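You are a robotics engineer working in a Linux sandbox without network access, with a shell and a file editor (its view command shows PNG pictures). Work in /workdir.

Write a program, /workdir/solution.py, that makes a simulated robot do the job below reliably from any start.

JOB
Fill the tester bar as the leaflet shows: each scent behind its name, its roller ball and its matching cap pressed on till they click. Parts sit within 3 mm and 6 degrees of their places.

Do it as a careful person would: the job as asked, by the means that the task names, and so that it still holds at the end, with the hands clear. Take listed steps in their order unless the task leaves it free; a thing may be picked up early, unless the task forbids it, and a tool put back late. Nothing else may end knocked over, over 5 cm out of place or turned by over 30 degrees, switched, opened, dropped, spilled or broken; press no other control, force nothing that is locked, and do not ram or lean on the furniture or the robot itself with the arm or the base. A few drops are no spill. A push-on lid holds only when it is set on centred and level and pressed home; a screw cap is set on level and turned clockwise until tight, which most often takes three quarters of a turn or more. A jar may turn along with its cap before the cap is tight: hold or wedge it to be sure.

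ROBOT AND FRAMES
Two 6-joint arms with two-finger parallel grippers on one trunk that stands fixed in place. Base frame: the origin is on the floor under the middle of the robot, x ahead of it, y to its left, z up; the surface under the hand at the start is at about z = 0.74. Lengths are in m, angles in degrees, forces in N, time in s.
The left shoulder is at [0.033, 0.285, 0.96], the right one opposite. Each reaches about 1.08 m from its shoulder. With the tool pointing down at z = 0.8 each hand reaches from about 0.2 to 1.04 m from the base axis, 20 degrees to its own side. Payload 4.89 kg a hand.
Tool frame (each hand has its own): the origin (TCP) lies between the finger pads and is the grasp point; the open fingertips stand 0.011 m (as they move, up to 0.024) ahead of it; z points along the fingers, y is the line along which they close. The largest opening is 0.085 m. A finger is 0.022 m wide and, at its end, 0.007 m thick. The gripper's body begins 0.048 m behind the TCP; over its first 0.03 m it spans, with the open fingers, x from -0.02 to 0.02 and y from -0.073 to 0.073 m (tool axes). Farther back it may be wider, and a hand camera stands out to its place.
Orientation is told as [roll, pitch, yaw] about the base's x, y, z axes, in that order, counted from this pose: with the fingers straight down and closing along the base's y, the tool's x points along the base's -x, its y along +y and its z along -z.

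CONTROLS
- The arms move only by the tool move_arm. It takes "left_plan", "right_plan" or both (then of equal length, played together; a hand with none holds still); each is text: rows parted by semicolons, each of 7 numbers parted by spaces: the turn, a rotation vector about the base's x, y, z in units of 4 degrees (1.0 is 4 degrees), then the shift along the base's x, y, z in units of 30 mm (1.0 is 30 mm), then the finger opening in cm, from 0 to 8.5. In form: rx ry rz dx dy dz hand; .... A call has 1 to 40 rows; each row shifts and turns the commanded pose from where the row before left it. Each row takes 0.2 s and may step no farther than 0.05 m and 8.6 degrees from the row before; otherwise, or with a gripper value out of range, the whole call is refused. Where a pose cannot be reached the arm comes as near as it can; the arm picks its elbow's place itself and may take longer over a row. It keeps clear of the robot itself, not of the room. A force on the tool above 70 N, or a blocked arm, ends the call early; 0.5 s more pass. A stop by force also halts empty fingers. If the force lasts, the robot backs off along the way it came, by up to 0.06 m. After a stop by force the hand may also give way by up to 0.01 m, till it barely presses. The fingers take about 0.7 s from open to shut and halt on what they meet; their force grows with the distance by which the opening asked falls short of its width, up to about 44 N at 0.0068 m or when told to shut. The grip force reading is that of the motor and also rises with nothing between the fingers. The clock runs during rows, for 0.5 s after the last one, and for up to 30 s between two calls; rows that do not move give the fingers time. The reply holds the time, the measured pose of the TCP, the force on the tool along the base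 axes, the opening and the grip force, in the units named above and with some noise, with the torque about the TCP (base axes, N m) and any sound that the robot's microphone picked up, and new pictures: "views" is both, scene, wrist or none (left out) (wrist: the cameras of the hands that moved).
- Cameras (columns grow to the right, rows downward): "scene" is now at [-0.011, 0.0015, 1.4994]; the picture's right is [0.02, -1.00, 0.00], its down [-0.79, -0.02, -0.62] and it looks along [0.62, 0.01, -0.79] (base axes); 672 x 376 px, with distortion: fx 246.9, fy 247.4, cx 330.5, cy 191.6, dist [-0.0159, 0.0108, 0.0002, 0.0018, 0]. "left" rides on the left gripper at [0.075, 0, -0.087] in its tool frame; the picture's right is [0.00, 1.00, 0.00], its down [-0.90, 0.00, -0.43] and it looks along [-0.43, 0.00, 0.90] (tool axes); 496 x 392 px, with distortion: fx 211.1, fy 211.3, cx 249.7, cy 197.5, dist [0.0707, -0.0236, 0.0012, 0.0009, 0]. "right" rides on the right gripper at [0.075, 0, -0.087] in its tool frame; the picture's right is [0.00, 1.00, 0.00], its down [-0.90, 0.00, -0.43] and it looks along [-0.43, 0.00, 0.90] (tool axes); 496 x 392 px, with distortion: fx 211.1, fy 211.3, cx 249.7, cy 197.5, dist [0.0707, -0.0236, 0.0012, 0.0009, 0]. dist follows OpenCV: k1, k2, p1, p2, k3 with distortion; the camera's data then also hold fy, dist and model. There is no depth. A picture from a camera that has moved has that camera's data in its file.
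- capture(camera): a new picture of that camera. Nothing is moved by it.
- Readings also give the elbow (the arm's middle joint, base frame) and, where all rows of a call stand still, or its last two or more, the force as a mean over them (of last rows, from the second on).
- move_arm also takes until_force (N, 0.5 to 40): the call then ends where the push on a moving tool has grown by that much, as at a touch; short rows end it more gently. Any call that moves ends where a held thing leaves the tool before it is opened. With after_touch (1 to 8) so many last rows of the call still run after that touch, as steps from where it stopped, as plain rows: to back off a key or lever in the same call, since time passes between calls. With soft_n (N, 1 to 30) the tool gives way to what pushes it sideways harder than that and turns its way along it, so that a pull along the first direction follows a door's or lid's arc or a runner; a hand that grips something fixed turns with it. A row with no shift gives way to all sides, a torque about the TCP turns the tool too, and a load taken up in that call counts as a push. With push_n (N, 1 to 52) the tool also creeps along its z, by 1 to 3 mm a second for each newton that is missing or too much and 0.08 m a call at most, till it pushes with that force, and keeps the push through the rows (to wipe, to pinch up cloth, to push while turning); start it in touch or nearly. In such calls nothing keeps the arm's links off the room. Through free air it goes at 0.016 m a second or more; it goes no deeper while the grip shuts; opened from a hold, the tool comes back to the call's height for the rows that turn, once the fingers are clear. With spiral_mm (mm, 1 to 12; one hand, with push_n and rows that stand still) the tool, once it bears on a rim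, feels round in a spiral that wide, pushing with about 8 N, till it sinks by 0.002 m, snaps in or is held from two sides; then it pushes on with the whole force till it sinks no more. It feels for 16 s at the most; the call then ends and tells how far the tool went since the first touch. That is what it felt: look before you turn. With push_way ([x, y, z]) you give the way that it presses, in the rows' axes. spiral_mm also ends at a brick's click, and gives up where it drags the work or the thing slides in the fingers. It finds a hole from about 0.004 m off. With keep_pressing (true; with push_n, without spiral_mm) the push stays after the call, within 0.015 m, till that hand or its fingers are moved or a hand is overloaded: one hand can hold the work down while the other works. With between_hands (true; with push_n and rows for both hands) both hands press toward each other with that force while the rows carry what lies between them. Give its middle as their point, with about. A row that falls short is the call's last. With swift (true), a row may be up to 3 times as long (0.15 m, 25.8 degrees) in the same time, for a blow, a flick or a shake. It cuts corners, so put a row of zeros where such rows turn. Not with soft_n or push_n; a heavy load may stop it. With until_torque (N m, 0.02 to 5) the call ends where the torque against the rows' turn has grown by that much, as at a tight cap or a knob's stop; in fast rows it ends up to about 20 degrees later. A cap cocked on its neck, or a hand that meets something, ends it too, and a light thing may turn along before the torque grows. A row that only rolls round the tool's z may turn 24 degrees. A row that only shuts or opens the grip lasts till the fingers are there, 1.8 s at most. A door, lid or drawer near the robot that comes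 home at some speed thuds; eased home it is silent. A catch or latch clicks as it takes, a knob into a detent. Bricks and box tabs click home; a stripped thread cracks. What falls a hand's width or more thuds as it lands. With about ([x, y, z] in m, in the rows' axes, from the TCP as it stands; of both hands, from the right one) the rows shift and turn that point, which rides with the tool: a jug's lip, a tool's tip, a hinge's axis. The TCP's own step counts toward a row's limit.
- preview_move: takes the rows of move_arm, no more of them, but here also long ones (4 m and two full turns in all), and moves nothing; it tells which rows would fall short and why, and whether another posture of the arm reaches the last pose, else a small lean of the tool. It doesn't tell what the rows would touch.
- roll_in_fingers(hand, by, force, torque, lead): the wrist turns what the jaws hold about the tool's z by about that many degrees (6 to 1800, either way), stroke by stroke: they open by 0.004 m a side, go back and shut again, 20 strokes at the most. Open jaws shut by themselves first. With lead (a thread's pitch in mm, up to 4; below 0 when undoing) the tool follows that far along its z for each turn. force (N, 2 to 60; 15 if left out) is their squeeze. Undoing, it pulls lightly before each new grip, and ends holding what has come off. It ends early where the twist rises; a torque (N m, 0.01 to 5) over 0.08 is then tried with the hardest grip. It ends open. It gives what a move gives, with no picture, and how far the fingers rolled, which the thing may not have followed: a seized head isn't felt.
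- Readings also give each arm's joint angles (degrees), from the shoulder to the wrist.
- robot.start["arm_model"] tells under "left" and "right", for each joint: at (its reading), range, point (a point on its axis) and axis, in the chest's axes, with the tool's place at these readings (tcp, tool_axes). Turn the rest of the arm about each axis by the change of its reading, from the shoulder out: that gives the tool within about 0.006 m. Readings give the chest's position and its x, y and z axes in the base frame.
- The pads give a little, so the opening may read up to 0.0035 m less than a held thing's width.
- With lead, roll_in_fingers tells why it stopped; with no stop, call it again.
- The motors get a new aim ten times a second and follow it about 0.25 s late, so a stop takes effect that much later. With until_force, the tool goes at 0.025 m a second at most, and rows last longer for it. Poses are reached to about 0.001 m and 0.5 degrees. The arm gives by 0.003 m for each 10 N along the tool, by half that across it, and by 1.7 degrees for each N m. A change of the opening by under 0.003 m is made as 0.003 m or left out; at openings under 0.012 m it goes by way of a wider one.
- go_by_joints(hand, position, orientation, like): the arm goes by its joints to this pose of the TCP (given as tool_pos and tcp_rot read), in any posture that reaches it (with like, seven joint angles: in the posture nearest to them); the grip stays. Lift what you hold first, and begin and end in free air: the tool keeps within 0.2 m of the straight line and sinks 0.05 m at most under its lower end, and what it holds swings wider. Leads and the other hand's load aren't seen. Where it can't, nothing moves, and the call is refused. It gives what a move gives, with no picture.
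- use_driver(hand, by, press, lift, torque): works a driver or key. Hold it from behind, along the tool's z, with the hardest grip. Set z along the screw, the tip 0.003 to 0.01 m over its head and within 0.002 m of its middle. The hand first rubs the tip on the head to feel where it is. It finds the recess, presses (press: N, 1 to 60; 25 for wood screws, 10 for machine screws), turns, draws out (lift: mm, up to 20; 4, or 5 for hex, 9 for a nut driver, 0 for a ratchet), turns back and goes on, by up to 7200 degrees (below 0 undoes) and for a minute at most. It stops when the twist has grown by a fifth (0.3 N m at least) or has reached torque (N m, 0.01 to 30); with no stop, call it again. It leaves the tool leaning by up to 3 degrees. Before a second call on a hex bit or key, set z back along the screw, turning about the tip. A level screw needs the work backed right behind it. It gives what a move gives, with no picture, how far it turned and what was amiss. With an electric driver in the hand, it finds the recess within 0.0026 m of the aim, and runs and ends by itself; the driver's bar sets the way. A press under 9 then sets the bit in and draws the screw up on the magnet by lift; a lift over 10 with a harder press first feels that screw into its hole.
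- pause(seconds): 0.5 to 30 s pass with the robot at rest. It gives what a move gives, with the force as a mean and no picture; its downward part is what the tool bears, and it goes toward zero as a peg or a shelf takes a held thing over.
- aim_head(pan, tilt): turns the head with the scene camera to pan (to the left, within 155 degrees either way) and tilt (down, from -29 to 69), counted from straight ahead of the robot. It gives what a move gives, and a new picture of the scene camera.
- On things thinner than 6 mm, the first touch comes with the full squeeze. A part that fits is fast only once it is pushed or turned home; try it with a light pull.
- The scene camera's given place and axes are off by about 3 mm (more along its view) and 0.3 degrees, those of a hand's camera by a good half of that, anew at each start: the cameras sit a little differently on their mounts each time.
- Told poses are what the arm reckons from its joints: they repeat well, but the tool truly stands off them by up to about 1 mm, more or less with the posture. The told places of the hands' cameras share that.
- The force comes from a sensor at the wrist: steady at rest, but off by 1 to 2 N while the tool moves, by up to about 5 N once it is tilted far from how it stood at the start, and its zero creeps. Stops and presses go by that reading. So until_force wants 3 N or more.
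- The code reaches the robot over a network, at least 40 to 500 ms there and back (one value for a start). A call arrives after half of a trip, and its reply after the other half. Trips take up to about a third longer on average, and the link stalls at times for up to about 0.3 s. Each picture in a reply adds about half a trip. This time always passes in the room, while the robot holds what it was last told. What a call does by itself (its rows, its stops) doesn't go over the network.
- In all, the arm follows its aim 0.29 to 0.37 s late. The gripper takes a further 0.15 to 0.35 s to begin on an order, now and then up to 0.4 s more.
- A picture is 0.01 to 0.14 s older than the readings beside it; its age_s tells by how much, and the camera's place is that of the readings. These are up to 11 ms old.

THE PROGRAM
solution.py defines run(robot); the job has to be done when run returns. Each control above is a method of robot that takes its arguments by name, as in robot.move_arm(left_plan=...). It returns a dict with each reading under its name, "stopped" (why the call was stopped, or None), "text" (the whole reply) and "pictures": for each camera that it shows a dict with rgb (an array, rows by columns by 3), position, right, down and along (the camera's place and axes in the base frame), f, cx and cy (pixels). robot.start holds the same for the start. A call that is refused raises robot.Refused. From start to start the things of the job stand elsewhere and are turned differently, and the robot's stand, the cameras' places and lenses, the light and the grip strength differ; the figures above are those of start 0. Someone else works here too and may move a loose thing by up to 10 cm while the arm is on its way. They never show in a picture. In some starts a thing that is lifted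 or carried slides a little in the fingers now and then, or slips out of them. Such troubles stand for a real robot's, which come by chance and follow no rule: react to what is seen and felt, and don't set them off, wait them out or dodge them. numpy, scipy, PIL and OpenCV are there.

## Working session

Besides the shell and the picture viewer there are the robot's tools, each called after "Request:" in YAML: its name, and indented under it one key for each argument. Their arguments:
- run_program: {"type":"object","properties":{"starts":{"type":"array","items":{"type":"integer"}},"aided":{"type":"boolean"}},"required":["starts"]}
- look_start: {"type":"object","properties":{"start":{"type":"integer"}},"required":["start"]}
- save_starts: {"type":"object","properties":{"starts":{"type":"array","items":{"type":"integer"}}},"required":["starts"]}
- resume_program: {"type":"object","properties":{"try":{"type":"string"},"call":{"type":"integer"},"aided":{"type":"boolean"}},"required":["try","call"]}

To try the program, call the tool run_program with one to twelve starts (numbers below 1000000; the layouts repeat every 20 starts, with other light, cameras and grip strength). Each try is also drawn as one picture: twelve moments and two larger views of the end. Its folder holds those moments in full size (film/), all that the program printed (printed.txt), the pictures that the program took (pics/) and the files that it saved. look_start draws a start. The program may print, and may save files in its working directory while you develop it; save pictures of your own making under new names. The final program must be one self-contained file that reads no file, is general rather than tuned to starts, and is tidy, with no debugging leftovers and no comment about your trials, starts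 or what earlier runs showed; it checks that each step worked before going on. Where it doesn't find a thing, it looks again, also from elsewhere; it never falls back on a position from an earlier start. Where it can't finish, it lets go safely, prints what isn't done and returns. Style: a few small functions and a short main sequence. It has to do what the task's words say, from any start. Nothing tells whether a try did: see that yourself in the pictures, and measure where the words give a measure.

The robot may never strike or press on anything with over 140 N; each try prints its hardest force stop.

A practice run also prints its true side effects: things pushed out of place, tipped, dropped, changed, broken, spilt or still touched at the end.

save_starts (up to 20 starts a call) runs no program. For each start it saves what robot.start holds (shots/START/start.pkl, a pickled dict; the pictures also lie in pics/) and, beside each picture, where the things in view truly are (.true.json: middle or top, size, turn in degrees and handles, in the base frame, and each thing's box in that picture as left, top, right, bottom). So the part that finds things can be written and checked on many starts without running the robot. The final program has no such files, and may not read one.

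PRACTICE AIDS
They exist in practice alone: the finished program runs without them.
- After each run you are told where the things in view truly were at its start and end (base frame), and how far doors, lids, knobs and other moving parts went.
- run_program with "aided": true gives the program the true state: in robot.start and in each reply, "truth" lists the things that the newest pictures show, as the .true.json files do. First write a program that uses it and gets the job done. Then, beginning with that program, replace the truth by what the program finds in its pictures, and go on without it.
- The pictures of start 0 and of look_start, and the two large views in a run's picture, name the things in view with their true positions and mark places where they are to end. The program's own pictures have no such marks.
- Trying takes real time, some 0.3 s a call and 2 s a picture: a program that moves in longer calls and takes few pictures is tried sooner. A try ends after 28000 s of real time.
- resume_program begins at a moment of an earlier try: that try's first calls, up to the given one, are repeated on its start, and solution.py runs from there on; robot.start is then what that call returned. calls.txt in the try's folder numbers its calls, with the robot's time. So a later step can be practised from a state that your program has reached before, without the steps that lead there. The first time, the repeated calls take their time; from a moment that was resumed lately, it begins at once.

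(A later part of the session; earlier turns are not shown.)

Request:
run_program:
  starts: [20,21,22,23,24,25,26,27,28,29]
  aided: true

```text
start 20: the program ran to its end; ended at 216 s after 190 calls; force stops 0; side effects: none; picture: runs/007_start20/film.png
truly, at the start (base frame, m): tester bar middle [0.55, -0.015, 0.757], turned -90.0 degrees; peony tester bottle middle [0.428, -0.066, 0.773], turned 170.0 degrees; rose tester bottle middle [0.695, 0.025, 0.773], turned -100.0 degrees; fern tester bottle middle [0.626, 0.289, 0.773], turned 59.0 degrees; lilac tester bottle middle [0.343, 0.166, 0.773], turned 29.0 degrees; lagoon tester bottle middle [0.804, 0.212, 0.773], turned 34.0 degrees; honey tester bottle middle [0.424, -0.017, 0.773], turned -121.0 degrees; blotter cup middle [0.725, -0.273, 0.784], turned -141.0 degrees; header card middle [0.717, 0.172, 0.809], turned -86.0 degrees; roller ball middle [0.629, -0.251, 0.757], turned -67.0 degrees; tester cap middle [0.712, -0.037, 0.751], turned -18.0 degrees; roller ball middle [0.648, -0.295, 0.757], turned -67.0 degrees; tester cap middle [0.651, 0.025, 0.756], turned -87.0 degrees; roller ball middle [0.587, -0.268, 0.757], turned -67.0 degrees; tester cap middle [0.646, 0.14, 0.751], turned -129.0 degrees; roller ball middle [0.606, -0.313, 0.757], turned -67.0 degrees
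truly, at the end (base frame, m): tester bar middle [0.55, -0.015, 0.757], turned -90.0 degrees; peony tester bottle middle [0.547, 0.117, 0.783], turned 168.0 degrees; rose tester bottle middle [0.695, 0.025, 0.773], turned -100.0 degrees; fern tester bottle middle [0.626, 0.289, 0.773], turned 59.0 degrees; lilac tester bottle middle [0.546, -0.015, 0.783], turned 30.0 degrees; lagoon tester bottle middle [0.804, 0.212, 0.773], turned 34.0 degrees; honey tester bottle middle [0.546, -0.102, 0.783], turned -123.0 degrees; blotter cup middle [0.725, -0.273, 0.784], turned -141.0 degrees; header card middle [0.717, 0.172, 0.809], turned -86.0 degrees; tester cap middle [0.712, -0.037, 0.751], turned -18.0 degrees; roller ball middle [0.546, -0.015, 0.82], turned -66.0 degrees; tester cap middle [0.547, 0.117, 0.822], turned -87.0 degrees; roller ball middle [0.546, -0.102, 0.82], turned -68.0 degrees; tester cap middle [0.646, 0.14, 0.751], turned -129.0 degrees; roller ball middle [0.605, -0.312, 0.757], turned -68.0 degrees; tester cap middle [0.715, -0.125, 0.751], turned 29.0 degrees

start 21: the program ran to its end; ended at 344 s after 236 calls; force stops 0; side effects: none; picture: runs/007_start21/film.png
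truly, at the start (base frame, m): tester bar middle [0.548, -0.071, 0.757], turned -91.0 degrees; peony tester bottle middle [0.729, -0.068, 0.773], turned -91.0 degrees; rose tester bottle middle [0.771, -0.004, 0.773], turned 103.0 degrees; fern tester bottle middle [0.439, -0.032, 0.773], turned -78.0 degrees; lilac tester bottle middle [0.54, 0.193, 0.777], turned -77.0 degrees; lagoon tester bottle middle [0.428, -0.134, 0.773], turned -157.0 degrees; honey tester bottle middle [0.424, 0.094, 0.773], turned 44.0 degrees; blotter cup middle [0.356, -0.135, 0.784], turned 119.0 degrees; header card middle [0.751, 0.143, 0.809], turned -104.0 degrees; roller ball middle [0.636, -0.279, 0.757], turned -64.0 degrees; tester cap middle [0.633, -0.157, 0.751], turned -127.0 degrees; roller ball middle [0.656, -0.323, 0.757], turned -64.0 degrees; tester cap middle [0.654, -0.048, 0.756], turned -61.0 degrees; roller ball middle [0.594, -0.299, 0.757], turned -64.0 degrees; tester cap middle [0.655, 0.097, 0.756], turned -97.0 degrees; roller ball middle [0.615, -0.343, 0.757], turned -64.0 degrees
truly, at the end (base frame, m): tester bar middle [0.548, -0.071, 0.757], turned -91.0 degrees; peony tester bottle middle [0.729, -0.068, 0.773], turned -91.0 degrees; rose tester bottle middle [0.771, -0.004, 0.773], turned 103.0 degrees; fern tester bottle middle [0.545, -0.027, 0.783], turned -78.0 degrees; lilac tester bottle middle [0.54, 0.193, 0.777], turned -77.0 degrees; lagoon tester bottle middle [0.543, -0.115, 0.783], turned -157.0 degrees; honey tester bottle middle [0.542, -0.159, 0.783], turned 44.0 degrees; blotter cup middle [0.356, -0.135, 0.784], turned 119.0 degrees; header card middle [0.751, 0.143, 0.809], turned -104.0 degrees; tester cap middle [0.633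, -0.157, 0.751], turned -127.0 degrees; tester cap middle [0.545, -0.027, 0.822], turned -61.0 degrees; tester cap middle [0.542, -0.159, 0.822], turned -94.0 degrees; roller ball middle [0.615, -0.343, 0.757], turned -65.0 degrees; tester cap middle [0.543, -0.115, 0.822], turned -94.0 degrees; roller ball middle [0.553, -0.319, 0.757], turned -64.0 degrees; tester cap middle [0.686, -0.09, 0.756], turned -89.0 degrees

start 22: the program ran to its end; ended at 330 s after 227 calls; force stops 0; side effects: none; picture: runs/007_start22/film.png
truly, at the start (base frame, m): tester bar middle [0.582, -0.17, 0.757], turned -91.0 degrees; peony tester bottle middle [0.709, -0.048, 0.773], turned 0.0 degrees; rose tester bottle middle [0.469, -0.133, 0.773], turned 133.0 degrees; fern tester bottle middle [0.713, 0.088, 0.773], turned 180.0 degrees; lilac tester bottle middle [0.39, -0.025, 0.773], turned -13.0 degrees; lagoon tester bottle middle [0.505, 0.057, 0.773], turned 178.0 degrees; honey tester bottle middle [0.494, 0.148, 0.773], turned 166.0 degrees; blotter cup middle [0.753, -0.218, 0.784], turned -82.0 degrees; header card middle [0.768, 0.034, 0.809], turned -86.0 degrees; roller ball middle [0.626, -0.428, 0.757], turned -105.0 degrees; tester cap middle [0.671, -0.242, 0.756], turned -93.0 degrees; roller ball middle [0.614, -0.474, 0.757], turned -105.0 degrees; tester cap middle [0.708, -0.146, 0.756], turned -122.0 degrees; roller ball middle [0.582, -0.416, 0.757], turned -105.0 degrees; tester cap middle [0.708, -0.004, 0.751], turned -140.0 degrees; roller ball middle [0.57, -0.462, 0.757], turned -105.0 degrees
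truly, at the end (base frame, m): tester bar middle [0.583, -0.17, 0.757], turned -91.0 degrees; peony tester bottle middle [0.709, -0.048, 0.773], turned 0.0 degrees; rose tester bottle middle [0.58, -0.082, 0.783], turned 133.0 degrees; fern tester bottle middle [0.713, 0.088, 0.773], turned 180.0 degrees; lilac tester bottle middle [0.579, -0.169, 0.783], turned -12.0 degrees; lagoon tester bottle middle [0.578, -0.214, 0.783], turned 178.0 degrees; honey tester bottle middle [0.576, -0.258, 0.783], turned 166.0 degrees; blotter cup middle [0.753, -0.218, 0.784], turned -82.0 degrees; header card middle [0.768, 0.034, 0.809], turned -86.0 degrees; tester cap middle [0.58, -0.082, 0.822], turned -94.0 degrees; roller ball middle [0.614, -0.474, 0.757], turned -105.0 degrees; tester cap middle [0.578, -0.214, 0.822], turned -122.0 degrees; tester cap middle [0.708, -0.004, 0.751], turned -140.0 degrees; roller ball middle [0.57, -0.462, 0.757], turned -105.0 degrees; tester cap middle [0.579, -0.169, 0.822], turned -58.0 degrees; roller ball middle [0.538, -0.404, 0.757], turned -105.0 degrees

start 23: the program ran to its end; ended at 270 s after 191 calls; force stops 1, the hardest at 70 N; side effects: none; picture: runs/007_start23/film.png
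truly, at the start (base frame, m): tester bar middle [0.596, -0.029, 0.757], turned -90.0 degrees; peony tester bottle middle [0.433, 0.138, 0.773], turned 27.0 degrees; rose tester bottle middle [0.445, 0.028, 0.773], turned -139.0 degrees; fern tester bottle middle [0.708, 0.156, 0.773], turned 44.0 degrees; lilac tester bottle middle [0.501, -0.064, 0.773], turned 125.0 degrees; lagoon tester bottle middle [0.797, 0.015, 0.773], turned -154.0 degrees; honey tester bottle middle [0.864, 0.134, 0.773], turned -17.0 degrees; blotter cup middle [0.561, -0.403, 0.784], turned 54.0 degrees; header card middle [0.769, 0.201, 0.809], turned -93.0 degrees; roller ball middle [0.66, -0.24, 0.757], turned -83.0 degrees; tester cap middle [0.712, -0.099, 0.756], turned -76.0 degrees; roller ball middle [0.666, -0.288, 0.757], turned -83.0 degrees; tester cap middle [0.724, 0.017, 0.756], turned -113.0 degrees; roller ball middle [0.614, -0.246, 0.757], turned -83.0 degrees; tester cap middle [0.68, 0.102, 0.751], turned 176.0 degrees; roller ball middle [0.62, -0.294, 0.757], turned -83.0 degrees
truly, at the end (base frame, m): tester bar middle [0.596, -0.029, 0.757], turned -90.0 degrees; peony tester bottle middle [0.593, 0.103, 0.783], turned 28.0 degrees; rose tester bottle middle [0.592, 0.059, 0.783], turned -139.0 degrees; fern tester bottle middle [0.708, 0.156, 0.773], turned 44.0 degrees; lilac tester bottle middle [0.592, -0.029, 0.783], turned 125.0 degrees; lagoon tester bottle middle [0.797, 0.015, 0.773], turned -154.0 degrees; honey tester bottle middle [0.864, 0.134, 0.773], turned -17.0 degrees; blotter cup middle [0.561, -0.403, 0.784], turned 54.0 degrees; header card middle [0.769, 0.201, 0.809], turned -93.0 degrees; tester cap middle [0.593, 0.103, 0.822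], turned -76.0 degrees; roller ball middle [0.592, -0.029, 0.82], turned -82.0 degrees; tester cap middle [0.592, 0.059, 0.822], turned -113.0 degrees; roller ball middle [0.614, -0.246, 0.757], turned -82.0 degrees; tester cap middle [0.68, 0.102, 0.751], turned 176.0 degrees; roller ball middle [0.62, -0.294, 0.757], turned -82.0 degrees; tester cap middle [0.735, -0.159, 0.751], turned 91.0 degrees

start 24: the program ran to its end; ended at 310 s after 218 calls; force stops 0; side effects: none; picture: runs/007_start24/film.png
truly, at the start (base frame, m): tester bar middle [0.592, -0.017, 0.757], turned -88.0 degrees; peony tester bottle middle [0.459, 0.049, 0.773], turned -53.0 degrees; rose tester bottle middle [0.451, 0.161, 0.773], turned 121.0 degrees; fern tester bottle middle [0.451, 0.211, 0.773], turned 43.0 degrees; lilac tester bottle middle [0.497, -0.071, 0.773], turned -156.0 degrees; lagoon tester bottle middle [0.759, 0.03, 0.773], turned -1.0 degrees; honey tester bottle middle [0.413, 0.106, 0.773], turned 40.0 degrees; blotter cup middle [0.773, -0.092, 0.784], turned 133.0 degrees; header card middle [0.795, 0.168, 0.809], turned -108.0 degrees; roller ball middle [0.74, -0.237, 0.757], turned -69.0 degrees; tester cap middle [0.689, -0.115, 0.756], turned -112.0 degrees; roller ball middle [0.757, -0.282, 0.757], turned -69.0 degrees; tester cap middle [0.698, -0.001, 0.756], turned -92.0 degrees; roller ball middle [0.697, -0.253, 0.757], turned -69.0 degrees; tester cap middle [0.685, 0.125, 0.751], turned 178.0 degrees; roller ball middle [0.714, -0.298, 0.757], turned -69.0 degrees
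truly, at the end (base frame, m): tester bar middle [0.592, -0.017, 0.757], turned -88.0 degrees; peony tester bottle middle [0.583, 0.115, 0.783], turned -53.0 degrees; rose tester bottle middle [0.585, 0.071, 0.783], turned 120.0 degrees; fern tester bottle middle [0.587, 0.027, 0.783], turned 36.0 degrees; lilac tester bottle middle [0.588, -0.017, 0.783], turned -156.0 degrees; lagoon tester bottle middle [0.759, 0.03, 0.773], turned -1.0 degrees; honey tester bottle middle [0.591, -0.105, 0.783], turned 39.0 degrees; blotter cup middle [0.77, -0.059, 0.757], turned -172.0 degrees; header card middle [0.795, 0.168, 0.809], turned -108.0 degrees; roller ball middle [0.74, -0.237, 0.757], turned -69.0 degrees; tester cap middle [0.583, 0.115, 0.822], turned -112.0 degrees; roller ball middle [0.757, -0.282, 0.757], turned -69.0 degrees; tester cap middle [0.585, 0.071, 0.822], turned -92.0 degrees; tester cap middle [0.685, 0.125, 0.751], turned 178.0 degrees; roller ball middle [0.714, -0.298, 0.757], turned -69.0 degrees; tester cap middle [0.761, -0.155, 0.751], turned 128.0 degrees

start 25: the program ran to its end; ended at 244 s after 198 calls; force stops 0; side effects: none; picture: runs/007_start25/film.png
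truly, at the start (base frame, m): tester bar middle [0.6, 0.035, 0.757], turned -90.0 degrees; peony tester bottle middle [0.497, 0.139, 0.773], turned 63.0 degrees; rose tester bottle middle [0.744, 0.05, 0.773], turned 82.0 degrees; fern tester bottle middle [0.601, 0.339, 0.773], turned 172.0 degrees; lilac tester bottle middle [0.467, 0.046, 0.773], turned 159.0 degrees; lagoon tester bottle middle [0.399, 0.226, 0.773], turned -179.0 degrees; honey tester bottle middle [0.508, 0.048, 0.773], turned 74.0 degrees; blotter cup middle [0.596, -0.338, 0.784], turned 178.0 degrees; header card middle [0.764, 0.22, 0.809], turned -92.0 degrees; roller ball middle [0.741, -0.188, 0.757], turned -93.0 degrees; tester cap middle [0.757, 0.003, 0.756], turned -71.0 degrees; roller ball middle [0.739, -0.236, 0.757], turned -93.0 degrees; tester cap middle [0.69, 0.059, 0.751], turned -124.0 degrees; roller ball middle [0.695, -0.186, 0.757], turned -93.0 degrees; tester cap middle [0.696, 0.168, 0.756], turned -69.0 degrees; roller ball middle [0.693, -0.234, 0.757], turned -93.0 degrees
truly, at the end (base frame, m): tester bar middle [0.6, 0.035, 0.757], turned -90.0 degrees; peony tester bottle middle [0.596, 0.167, 0.783], turned 63.0 degrees; rose tester bottle middle [0.744, 0.05, 0.773], turned 82.0 degrees; fern tester bottle middle [0.601, 0.339, 0.773], turned 172.0 degrees; lilac tester bottle middle [0.596, 0.035, 0.783], turned 159.0 degrees; lagoon tester bottle middle [0.596, -0.009, 0.783], turned -179.0 degrees; honey tester bottle middle [0.596, -0.053, 0.783], turned 74.0 degrees; blotter cup middle [0.596, -0.338, 0.784], turned 178.0 degrees; header card middle [0.764, 0.22, 0.809], turned -92.0 degrees; roller ball middle [0.741, -0.188, 0.757], turned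 -93.0 degrees; tester cap middle [0.596, 0.167, 0.822], turned -63.0 degrees; roller ball middle [0.739, -0.236, 0.757], turned -93.0 degrees; tester cap middle [0.69, 0.059, 0.751], turned -124.0 degrees; tester cap middle [0.596, 0.035, 0.822], turned -69.0 degrees; roller ball middle [0.693, -0.234, 0.757], turned -93.0 degrees; tester cap middle [0.777, -0.087, 0.751], turned 58.0 degrees

start 26: the program ran to its end; ended at 194 s after 151 calls; force stops 0; side effects: none; picture: runs/007_start26/film.png
truly, at the start (base frame, m): tester bar middle [0.603, -0.032, 0.757], turned -89.0 degrees; peony tester bottle middle [0.502, 0.173, 0.773], turned 122.0 degrees; rose tester bottle middle [0.45, -0.016, 0.773], turned -114.0 degrees; fern tester bottle middle [0.725, 0.267, 0.773], turned 60.0 degrees; lilac tester bottle middle [0.914, 0.118, 0.773], turned -109.0 degrees; lagoon tester bottle middle [0.654, 0.217, 0.777], turned -96.0 degrees; honey tester bottle middle [0.585, 0.167, 0.773], turned -139.0 degrees; blotter cup middle [0.411, -0.114, 0.784], turned 81.0 degrees; header card middle [0.781, 0.195, 0.809], turned -91.0 degrees; roller ball middle [0.639, -0.295, 0.757], turned -100.0 degrees; tester cap middle [0.74, -0.119, 0.756], turned -105.0 degrees; roller ball middle [0.63, -0.342, 0.757], turned -100.0 degrees; tester cap middle [0.708, 0.017, 0.751], turned -114.0 degrees; roller ball middle [0.594, -0.287, 0.757], turned -100.0 degrees; tester cap middle [0.709, 0.142, 0.751], turned -58.0 degrees; roller ball middle [0.585, -0.334, 0.757], turned -100.0 degrees
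truly, at the end (base frame, m): tester bar middle [0.603, -0.032, 0.757], turned -89.0 degrees; peony tester bottle middle [0.598, 0.1, 0.783], turned 123.0 degrees; rose tester bottle middle [0.599, 0.056, 0.783], turned -115.0 degrees; fern tester bottle middle [0.725, 0.267, 0.773], turned 60.0 degrees; lagoon tester bottle middle [0.654, 0.217, 0.777], turned -96.0 degrees; honey tester bottle middle [0.585, 0.167, 0.773], turned -139.0 degrees; blotter cup middle [0.411, -0.114, 0.784], turned 81.0 degrees; header card middle [0.781, 0.195, 0.809], turned -91.0 degrees; tester cap middle [0.599, 0.056, 0.822], turned -103.0 degrees; tester cap middle [0.708, 0.017, 0.751], turned -114.0 degrees; tester cap middle [0.709, 0.142, 0.751], turned -58.0 degrees; tester cap middle [0.598, 0.099, 0.822], turned -119.0 degrees; tester cap middle [0.723, -0.055, 0.756], turned -74.0 degrees; tester cap middle [0.684, 0.09, 0.756], turned -101.0 degrees; bottle block middle [0.61, 0.245, 0.75], turned -96.0 degrees; card block middle [0.784, 0.194, 0.75], turned -91.0 degrees

start 27: the program ran to its end; ended at 242 s after 164 calls; force stops 1, the hardest at 70 N; side effects: none; picture: runs/007_start27/film.png
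truly, at the start (base frame, m): tester bar middle [0.6, -0.065, 0.757], turned -90.0 degrees; peony tester bottle middle [0.74, -0.038, 0.773], turned -117.0 degrees; rose tester bottle middle [0.475, -0.006, 0.773], turned 165.0 degrees; fern tester bottle middle [0.437, -0.087, 0.773], turned -159.0 degrees; lilac tester bottle middle [0.852, 0.132, 0.773], turned 18.0 degrees; lagoon tester bottle middle [0.736, 0.016, 0.773], turned -163.0 degrees; honey tester bottle middle [0.431, 0.21, 0.773], turned 6.0 degrees; blotter cup middle [0.776, -0.3, 0.784], turned 27.0 degrees; header card middle [0.761, 0.142, 0.809], turned -87.0 degrees; roller ball middle [0.675, -0.295, 0.757], turned -65.0 degrees; tester cap middle [0.754, -0.132, 0.751], turned -9.0 degrees; roller ball middle [0.695, -0.339, 0.757], turned -65.0 degrees; tester cap middle [0.7, -0.051, 0.756], turned -95.0 degrees; roller ball middle [0.633, -0.315, 0.757], turned -65.0 degrees; tester cap middle [0.679, 0.063, 0.756], turned -81.0 degrees; roller ball middle [0.653, -0.358, 0.757], turned -65.0 degrees
truly, at the end (base frame, m): tester bar middle [0.6, -0.065, 0.757], turned -90.0 degrees; peony tester bottle middle [0.74, -0.038, 0.773], turned -117.0 degrees; rose tester bottle middle [0.595, 0.023, 0.783], turned 168.0 degrees; fern tester bottle middle [0.596, -0.021, 0.783], turned -159.0 degrees; lagoon tester bottle middle [0.736, 0.016, 0.773], turned -163.0 degrees; honey tester bottle middle [0.596, -0.153, 0.783], turned 6.0 degrees; blotter cup middle [0.776, -0.3, 0.784], turned 27.0 degrees; header card middle [0.761, 0.142, 0.809], turned -87.0 degrees; roller ball middle [0.595, 0.023, 0.82], turned -65.0 degrees; tester cap middle [0.757, -0.124, 0.751], turned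 90.0 degrees; roller ball middle [0.695, -0.339, 0.757], turned -65.0 degrees; tester cap middle [0.7, -0.051, 0.756], turned -95.0 degrees; roller ball middle [0.596, -0.021, 0.82], turned -47.0 degrees; tester cap middle [0.679, 0.063, 0.756], turned -81.0 degrees; roller ball middle [0.653, -0.358, 0.757], turned -65.0 degrees; tester cap middle [0.722, -0.215, 0.756], turned -55.0 degrees

start 28: the program ran to its end; ended at 213 s after 171 calls; force stops 0; side effects: none; picture: runs/007_start28/film.png
truly, at the start (base frame, m): tester bar middle [0.605, 0.002, 0.757], turned -90.0 degrees; peony tester bottle middle [0.772, 0.008, 0.773], turned -162.0 degrees; rose tester bottle middle [0.71, 0.198, 0.773], turned 17.0 degrees; fern tester bottle middle [0.851, 0.239, 0.773], turned 63.0 degrees; lilac tester bottle middle [0.927, 0.155, 0.773], turned -141.0 degrees; lagoon tester bottle middle [0.373, 0.147, 0.773], turned 106.0 degrees; honey tester bottle middle [0.479, -0.013, 0.773], turned 26.0 degrees; blotter cup middle [0.747, -0.147, 0.784], turned 107.0 degrees; header card middle [0.763, 0.186, 0.809], turned -90.0 degrees; roller ball middle [0.601, -0.233, 0.757], turned -68.0 degrees; tester cap middle [0.758, -0.055, 0.756], turned -115.0 degrees; roller ball middle [0.619, -0.278, 0.757], turned -68.0 degrees; tester cap middle [0.699, 0.023, 0.756], turned -106.0 degrees; roller ball middle [0.559, -0.251, 0.757], turned -68.0 degrees; tester cap middle [0.706, 0.136, 0.751], turned -133.0 degrees; roller ball middle [0.576, -0.295, 0.757], turned -68.0 degrees
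truly, at the end (base frame, m): tester bar middle [0.605, 0.002, 0.757], turned -90.0 degrees; peony tester bottle middle [0.772, 0.008, 0.773], turned -162.0 degrees; rose tester bottle middle [0.71, 0.198, 0.773], turned 17.0 degrees; lilac tester bottle middle [0.927, 0.155, 0.773], turned -141.0 degrees; lagoon tester bottle middle [0.602, -0.043, 0.783], turned 105.0 degrees; honey tester bottle middle [0.602, -0.087, 0.783], turned 27.0 degrees; blotter cup middle [0.749, -0.146, 0.785], turned 109.0 degrees; header card middle [0.763, 0.186, 0.809], turned -90.0 degrees; tester cap middle [0.601, -0.042, 0.822], turned -114.0 degrees; tester cap middle [0.699, 0.023, 0.756], turned -106.0 degrees; roller ball middle [0.559, -0.25, 0.757], turned -68.0 degrees; tester cap middle [0.706, 0.136, 0.751], turned -133.0 degrees; roller ball middle [0.576, -0.295, 0.757], turned -68.0 degrees; tester cap middle [0.601, -0.087, 0.822], turned -84.0 degrees; roller ball middle [0.516, -0.267, 0.757], turned -68.0 degrees; tester cap middle [0.706, -0.03, 0.756], turned -114.0 degrees

start 29: the program ran to its end; ended at 304 s after 231 calls; force stops 0; side effects: none; picture: runs/007_start29/film.png
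truly, at the start (base frame, m): tester bar middle [0.609, -0.035, 0.757], turned -89.0 degrees; peony tester bottle middle [0.449, -0.006, 0.773], turned -138.0 degrees; rose tester bottle middle [0.346, 0.18, 0.773], turned -9.0 degrees; fern tester bottle middle [0.77, -0.056, 0.773], turned 119.0 degrees; lilac tester bottle middle [0.408, 0.167, 0.773], turned 89.0 degrees; lagoon tester bottle middle [0.778, 0.0, 0.773], turned -65.0 degrees; honey tester bottle middle [0.468, 0.101, 0.773], turned -54.0 degrees; blotter cup middle [0.487, -0.351, 0.784], turned 53.0 degrees; header card middle [0.783, 0.208, 0.809], turned -87.0 degrees; roller ball middle [0.688, -0.279, 0.757], turned -102.0 degrees; tester cap middle [0.723, -0.096, 0.756], turned -88.0 degrees; roller ball middle [0.678, -0.326, 0.757], turned -102.0 degrees; tester cap middle [0.715, 0.025, 0.756], turned -85.0 degrees; roller ball middle [0.643, -0.269, 0.757], turned -102.0 degrees; tester cap middle [0.719, 0.271, 0.751], turned 76.0 degrees; roller ball middle [0.633, -0.316, 0.757], turned -102.0 degrees
truly, at the end (base frame, m): tester bar middle [0.61, -0.035, 0.757], turned -89.0 degrees; peony tester bottle middle [0.603, 0.097, 0.783], turned -139.0 degrees; rose tester bottle middle [0.604, 0.054, 0.783], turned -10.0 degrees; fern tester bottle middle [0.77, -0.056, 0.773], turned 119.0 degrees; lilac tester bottle middle [0.606, -0.035, 0.783], turned 89.0 degrees; lagoon tester bottle middle [0.778, 0.0, 0.773], turned -65.0 degrees; honey tester bottle middle [0.607, -0.123, 0.783], turned -54.0 degrees; blotter cup middle [0.487, -0.351, 0.784], turned 53.0 degrees; header card middle [0.783, 0.208, 0.809], turned -87.0 degrees; tester cap middle [0.528, 0.265, 0.751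], turned -115.0 degrees; roller ball middle [0.678, -0.326, 0.757], turned -102.0 degrees; tester cap middle [0.606, -0.035, 0.822], turned -84.0 degrees; tester cap middle [0.719, 0.271, 0.751], turned 76.0 degrees; roller ball middle [0.633, -0.316, 0.757], turned -102.0 degrees; tester cap middle [0.603, 0.097, 0.822], turned -79.0 degrees; roller ball middle [0.598, -0.259, 0.757], turned -102.0 degrees
```

```bash
cd /workdir; cat > dev/anom.py <<'E'
import sys,re
g=None
for l in open(sys.argv[1]):
    if 'MOVED' in l: print(l.rstrip()[:150]); continue
    m=re.search(r'(\w+) (\w+) t=(\S+) \[(.*?)\] tilt (\d+) w (\S+) (\S+) (.*)',l)
    if not m: continue
    v=[float(x) for x in m[4].split()]
    if m[1]=='grip': g=v
    d=max(abs(a-b) for a,b in zip(v,g))
    if ((d>1.8 and m[1][:2]!='in') or int(m[5])>4 or 'stop' in l): print(l.rstrip()[:330],g)
E
for s in 20 21 22 23 24 25 26 27 28 29; do echo == $s; python3 dev/anom.py runs/007_start$s/log.txt | head -9; done
```

```text
== 20
== 21
== 22
== 23
   in_push25 roller t=158.0 [ 0.  -0.5 34.9] tilt 5 w 0.0 19.8   [0.5937 0.1043 0.8549] [-1.4 -1.  24.7] [0.594, 0.104, 0.82] [0.1, 0.8, 20.8]
   grip cap t=262.2 [-0.2  2.3 34.3] tilt 90 w 0.0 24.0  stopped in row 1 (right hand): the force on the tool passed its limit at 70 N (the readings are from after the stop); the commanded pose is now the measured one [ 0.7348 -0.1662  0.7853] [-1.9  0.4  5.8] [0.735, -0.164, 0.751] [-0.2, 2.3, 34.3]
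   lift cap t=263.4 [-0.6  7.5 72.6] tilt 90 w 0.0 24.9   [ 0.7344 -0.1662  0.8236] [-0.4 -0.2  0.2] [0.735, -0.159, 0.751] [-0.2, 2.3, 34.3]
   lift2 cap t=264.7 [ -0.5   7.8 152.6] tilt 90 w 0.0 24.0   [ 0.7345 -0.1663  0.9036] [ 0.   0.  -0.4] [0.735, -0.159, 0.751] [-0.2, 2.3, 34.3]
   carry cap t=266.6 [ 0.6 88.  78. ] tilt 0 w 0.0 24.2   [ 0.5922 -0.0286  0.9005] [-0.1 -0.2 -0.3] [0.592, 0.059, 0.822] [-0.2, 2.3, 34.3]
   over cap t=267.8 [ 0.1 88.5 57.6] tilt 0 w 0.0 24.3   [ 0.5918 -0.0293  0.8799] [-0.1 -0.3  0.2] [0.592, 0.059, 0.822] [-0.2, 2.3, 34.3]
   lost cap t=270.0 [ 0.5 87.9 98. ] tilt 0 w 0.0347 0.1   [ 0.5922 -0.0286  0.9203] [-0.4 -0.8 -0.2] [0.592, 0.059, 0.822] [-0.2, 2.3, 34.3]
== 24
   MOVED blotter cup [ 0.773 -0.092  0.784] [0.777, -0.107, 0.787] 137.0 21 at grip 301.3
   grip cap t=301.3 [ 7.6  1.5 50.3] tilt 90 w 0.0 28.1   [ 0.7671 -0.1589  0.8014] [  0.5 -13.9  41.7] [0.761, -0.155, 0.751] [7.6, 1.5, 50.3]
   MOVED blotter cup [ 0.777 -0.107  0.787] [0.77, -0.059, 0.757] -172.0 90 at lift 302.6
   lift cap t=302.6 [-0.4 -0.4 67.4] tilt 90 w 0.0 28.1   [ 0.761  -0.155   0.8184] [-0.4 -0.2 -0.2] [0.761, -0.155, 0.751] [7.6, 1.5, 50.3]
   lift2 cap t=303.9 [ -0.7  -1.1 147.3] tilt 90 w 0.0 28.9   [ 0.7611 -0.1547  0.8983] [-0.7 -0.2  0.1] [0.761, -0.155, 0.751] [7.6, 1.5, 50.3]
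   carry cap t=306.1 [ 1.3 44.  78.6] tilt 0 w 0.0 28.1   [0.5862 0.0269 0.9005] [-0.5 -0.4  0.2] [0.585, 0.071, 0.822] [7.6, 1.5, 50.3]
   over cap t=307.2 [ 1.1 43.8 58.2] tilt 0 w 0.0 28.2   [0.5862 0.027  0.88  ] [-0.5 -0.6  0.5] [0.585, 0.071, 0.822] [7.6, 1.5, 50.3]
   lost cap t=309.5 [ 1.7 43.8 98.2] tilt 0 w 0.0348 0.1   [0.5869 0.0269 0.92  ] [-0.3 -0.1  0.3] [0.585, 0.071, 0.822] [7.6, 1.5, 50.3]
== 25
== 26
== 27
   carry rose t=76.0 [ 0.1 -0.5 34. ] tilt 1 w 0.0195 39.9   [0.5962 0.0236 0.905 ] [-0.5  0.  -1. ] [0.596, 0.023, 0.871] [0.1, -0.4, 31.8]
   over rose t=77.3 [ 0.4 -0.4 34.8] tilt 0 w 0.0195 39.6   [0.5954 0.0225 0.8498] [-0.4  0.1  0.2] [0.595, 0.022, 0.815] [0.1, -0.4, 31.8]
   grip cap t=203.4 [ 0.  -1.  34.3] tilt 90 w 0.0 29.7   [ 0.7549 -0.131   0.7853] [-0.5  0.6 11.3] [0.755, -0.132, 0.751] [0.0, -1.0, 34.3]
   lift cap t=204.6 [-1.1  1.9 68.4] tilt 90 w 0.0 31.6  stopped in row 1 (right hand): the held thing left the tool; the commanded pose is now the measured one [ 0.7538 -0.1318  0.8194] [-0.7  0.1 -0.3] [0.755, -0.13, 0.751] [0.0, -1.0, 34.3]
   lift2 cap t=205.9 [ -0.9   2.3 148.1] tilt 90 w 0.0 32.2   [ 0.7538 -0.132   0.8991] [-0.2 -0.2 -0.4] [0.755, -0.13, 0.751] [0.0, -1.0, 34.3]
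   carry cap t=207.8 [-83.3  41.  144.3] tilt 0 w 0.0 31.9   [0.5949 0.0231 0.9002] [-0.6 -0.3  0. ] [0.679, 0.063, 0.756] [0.0, -1.0, 34.3]
   over cap t=208.9 [-81.5  40.9 124.1] tilt 0 w 0.0 32.0   [0.597  0.0229 0.88  ] [-0.3 -0.1  0.2] [0.679, 0.063, 0.756] [0.0, -1.0, 34.3]
   lost cap t=211.0 [-82.4  41.2 164.2] tilt 0 w 0.0349 0.1   [0.596  0.0227 0.9201] [-0.5  0.  -0.2] [0.679, 0.063, 0.756] [0.0, -1.0, 34.3]
   grip cap t=218.8 [ 0.4 -1.7 34.2] tilt 90 w 0.0 29.6   [ 0.7562 -0.1293  0.7852] [-0.9  1.3 10.7] [0.756, -0.131, 0.751] [0.4, -1.7, 34.2]
== 28
== 29
```

```bash
cd /workdir; grep -n ' cap ' runs/007_start29/log.txt | cut -c1-170 | grep -v in_push | head -34;  for s in 20 21 22 23 24 25 26 27 28 29; do echo -n "$s: "; python3 - <<E
import re
o=[];prev=None
for l in open('runs/007_start$s/log.txt'):
    m=re.search(r'(in\w*) (roller|cap) t=\S+ \[.*?\] tilt (\d+) w \S+ (\S+) (\w*) .*?\[(.*?)\] \[(.*?)\] \[(.*?)\]',l)
    if not m: continue
    z=float(m[6].split()[2])*1000-800
    if m[1]=='in': o.append('| %s in%.1f'%(m[2][0],z))
    if m[1]=='in_touch': o.append('t%.1f'%z+m[5])
    if m[1]=='in_end': o.append(prev)
    prev='%s %s %.1f'%(m[1][7:],m[5] or 'NONE',z)
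print(' '.join(o))
E
done; grep -h ' err' runs/007_start2[0-3]/log.txt | head -18; grep -h 'survey' runs/007_start2[2-9]/log.txt | awk '{gsub(/[][]/,"");if($2*$2+$3*$3+$4*$4>4e-6)print}'
```

```text
93:   grip cap t=204.2 [ 0.2 -0.2 22.8] tilt 0 w 0.0212 37.7   [ 0.6894 -0.1348  0.7788] [ 0.3 -0.1  0.5] [0.689, -0.135, 0.756]
94:   lift cap t=205.2 [ 0.  -0.2 22.8] tilt 0 w 0.0212 37.9   [ 0.6892 -0.1348  0.8188] [ 0.4 -0.1 -0.2] [0.689, -0.135, 0.796]
95:   lift2 cap t=206.4 [ 0.2 -0.2 22.7] tilt 0 w 0.0212 38.0   [ 0.6894 -0.1348  0.8987] [ 0.4  0.2 -0.7] [0.689, -0.135, 0.876]
96:   carry cap t=208.4 [ 0.   0.5 22.9] tilt 0 w 0.0212 38.1   [0.6022 0.0975 0.8999] [ 0.7  0.1 -0.6] [0.602, 0.098, 0.877]
97:   over cap t=209.4 [-0.3 -0.2 23.1] tilt 0 w 0.0212 38.0   [0.6029 0.0962 0.8801] [0.2 0.3 0.1] [0.603, 0.096, 0.857]
98:   in cap t=212.3 [ 0.  0. 23.] tilt 0 w 0.0212 38.1   [0.6032 0.097  0.845 ] [0.1 0.1 1.2] [0.603, 0.097, 0.822]
99:   in_loose cap t=216.2 [-1.3  0.1 50.1] tilt 0 w 0.0 28.9   [0.602  0.0969 0.8721] [0.3 0.1 0.1] [0.603, 0.097, 0.822]
100:   in_touch cap t=218.1 [-0.6 -0.  40. ] tilt 0 w 0.0 27.9   [0.6027 0.097  0.862 ] [0.7 0.3 0.8] [0.603, 0.097, 0.822]
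121:   in_end cap t=233.3 [-2.2  1.9 71.3] tilt 0 w 0.0 28.6   [0.6008 0.0951 0.8933] [ 0.4  0.6 -0.3] [0.603, 0.097, 0.822]
122:   grip cap t=239.8 [ 0.3 -0.2 22.4] tilt 0 w 0.0216 38.2   [ 0.7234 -0.0968  0.7784] [0.1 0.  0.1] [0.723, -0.097, 0.756]
123:   lift cap t=240.8 [ 0.  -0.4 22.2] tilt 0 w 0.0216 37.6   [ 0.7231 -0.0966  0.8192] [ 0.5  0.1 -0.1] [0.723, -0.097, 0.797]
124:   lift2 cap t=242.0 [-0.1 -0.4 22.7] tilt 0 w 0.0216 38.3   [ 0.723  -0.0966  0.8987] [ 0.5  0.2 -0.8] [0.723, -0.097, 0.876]
125:   carry cap t=243.8 [ 0.1  0.6 22.8] tilt 0 w 0.0216 37.7   [0.6042 0.0534 0.8998] [ 0.4  0.  -0.3] [0.604, 0.054, 0.877]
126:   over cap t=244.7 [-0.4 -0.2 22.5] tilt 0 w 0.0216 37.5   [0.6047 0.0522 0.8805] [ 0.5  0.2 -0.1] [0.605, 0.052, 0.858]
127:   in cap t=247.2 [-0.   0.4 22.5] tilt 0 w 0.0216 37.3   [0.6051 0.0526 0.8545] [ 0.2 -0.1  0.3] [0.605, 0.053, 0.832]
128:   in_loose cap t=251.1 [ 0.6 43.8 51. ] tilt 0 w 0.0 30.5   [0.6039 0.0533 0.8731] [ 0.2  0.1 -0.3] [0.603, 0.097, 0.822]
129:   in_touch cap t=253.2 [ 1.6 44.3 29. ] tilt 0 w 0.0 30.5   [0.6048 0.0528 0.8511] [-0.1  0.1 -0.3] [0.603, 0.097, 0.822]
150:   in_end cap t=268.3 [-0.1 44.8 73.2] tilt 0 w 0.0 30.8   [0.6032 0.0522 0.8952] [ 0.3 -0.4 -1. ] [0.603, 0.097, 0.822]
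151:   grip cap t=275.4 [ 0.1  0.7 23.1] tilt 0 w 0.0216 37.8   [0.7152 0.0253 0.7791] [0.1 0.4 0.2] [0.715, 0.026, 0.756]
152:   lift cap t=276.4 [ 0.2 -0.2 22.6] tilt 0 w 0.0216 38.1   [0.7153 0.0252 0.8186] [ 0.2  0.3 -0.2] [0.715, 0.025, 0.796]
153:   lift2 cap t=277.6 [ 0.6  0.  23.3] tilt 0 w 0.0216 37.7   [0.7147 0.025  0.8993] [ 0.1  0.  -0.7] [0.714, 0.025, 0.876]
154:   carry cap t=279.0 [-0.5  0.1 23.2] tilt 0 w 0.0216 38.1   [ 0.6056 -0.0351  0.9002] [ 0.4  0.2 -0.4] [0.606, -0.035, 0.877]
155:   over cap t=280.0 [-0.3 -0.1 22.7] tilt 0 w 0.0216 38.5   [ 0.6068 -0.0349  0.8797] [ 0.4  0.3 -0.2] [0.607, -0.035, 0.857]
156:   in cap t=282.8 [ 0.3 -0.3 23. ] tilt 0 w 0.0216 37.9   [ 0.6064 -0.0347  0.845 ] [0.2 0.1 0.4] [0.606, -0.035, 0.822]
157:   in_loose cap t=286.8 [-0.1  0.3 51.5] tilt 0 w 0.0 27.8   [ 0.6061 -0.0353  0.8735] [ 0.3 -0.2 -0.2] [0.606, -0.035, 0.822]
158:   in_touch cap t=288.7 [ 0.2  0.3 39.5] tilt 0 w 0.0 27.8   [ 0.6063 -0.0352  0.8615] [0.2 0.  1.3] [0.606, -0.035, 0.822]
179:   in_end cap t=303.8 [-1.5  1.8 74.4] tilt 0 w 0.0 27.0   [ 0.6049 -0.0367  0.8964] [ 0.6  0.  -0.2] [0.606, -0.035, 0.822]
20: | r in42.1 t56.2 20 snap 54.2 | r in41.9 t55.2snap 50 NONE 53.9 | r in42.2 t55.9 25 snap 54.2 | c in44.9 t61.9 50 NONE 61.0
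21: | r in41.6 t56.2 20 snap 54.3 | r in41.8 t56.4 20 snap 54.4 | r in42.6 t56.2 25 snap 54.5 | c in44.5 t62.1 50 NONE 61.5 | c in45.3 t62.2 50 NONE 61.2 | c in54.2 t62.3 50 NONE 61.4
22: | r in42.9 t56.2 25 snap 54.2 | r in42.2 t56.2 20 snap 54.4 | c in44.5 t61.9 50 NONE 61.2 | c in45.7 t63.2 30 snap 61.6 | c in44.9 t62.0 50 NONE 61.2
23: | r in42.4 t56.1 30 snap 54.3 | r in42.7 t56.1 16 snap 54.5 | c in46.5 t63.4 25 snap 61.7 | c in45.5 t63.6 30 snap 61.7
24: | r in42.4 t55.7 25 snap 53.8 | r in42.0 t55.7 16 snap 54.1 | c in46.6 t62.9 20 snap 61.4 | c in46.3 t62.8 25 snap 61.1
25: | r in42.0 t56.0 20 snap 54.2 | r in42.4 t55.9 25 snap 54.3 | c in60.9 t63.1 16 snap 61.6 | c in45.2 t61.7 50 NONE 60.9
26: | r in42.6 t55.9 25 snap 53.7 | c in44.5 t61.4 50 NONE 60.7 | c in54.0 t61.5 50 NONE 60.8
27: | r in42.2 t56.4 16 snap 54.8 | r in42.2 t56.3 12 snap 54.4
28: | r in42.2 t56.1 25 snap 54.1 | r in41.6 t55.9 20 snap 54.2 | c in44.8 t61.6 50 NONE 61.0 | c in45.0 t61.8 50 NONE 60.7
29: | r in42.8 t56.0 20 snap 54.0 | r in42.7 t56.0 25 snap 54.0 | c in45.0 t62.0 50 NONE 61.0 | c in54.5 t51.1 50 NONE 39.6 | c in45.0 t61.5 50 NONE 60.8
    err 0 [ 0.2  0.2 -0.4] [0.1, 0.4, -0.3]
    err 1 [0.1 0.1 0.3] [0.1, -0.1, 0.2]
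    err 2 [0.1 0.2 0.4] [0.1, -0.1, 0.2]
    err 0 [-1.   0.8 -0.1] [-0.1, 0.0, -0.4]
    err 1 [ 0.4 -0.3  0. ] [-0.1, 0.0, 0.1]
    err 2 [ 0.4 -0.3  0. ] [-0.1, 0.0, 0.1]
    err 0 [-0.5 -0.1  0. ] [0.0, 0.0, 0.1]
    err 1 [ 0.6 -0.2 -0.4] [0.0, 0.0, 0.1]
    err 2 [-0.3  0.6  0.4] [0.0, 0.0, 0.1]
    err 0 [-0.1 -0.4  0.1] [-0.1, 0.3, -0.3]
    err 1 [-0.3  0.6 -0.2] [-0.2, -0.2, 0.2]
    err 2 [-0.3 -0.7 -0.3] [0.4, 0.0, 0.1]
    err 0 [-0.4  0.4  0. ] [-0.1, 0.5, -0.4]
    err 1 [-0.3  0.3 -0.2] [-0.1, 0.0, 0.0]
    err 2 [ 0.1 -0.6  0.2] [-0.1, 0.0, 0.0]
    err 0 [0.1 0.1 0.2] [0.2, -0.1, 0.0]
    err 1 [ 0.2  0.2 -0.6] [0.2, -0.1, 0.0]
    err 2 [0.2 0.1 0.7] [-0.4, -0.1, 0.0]
```

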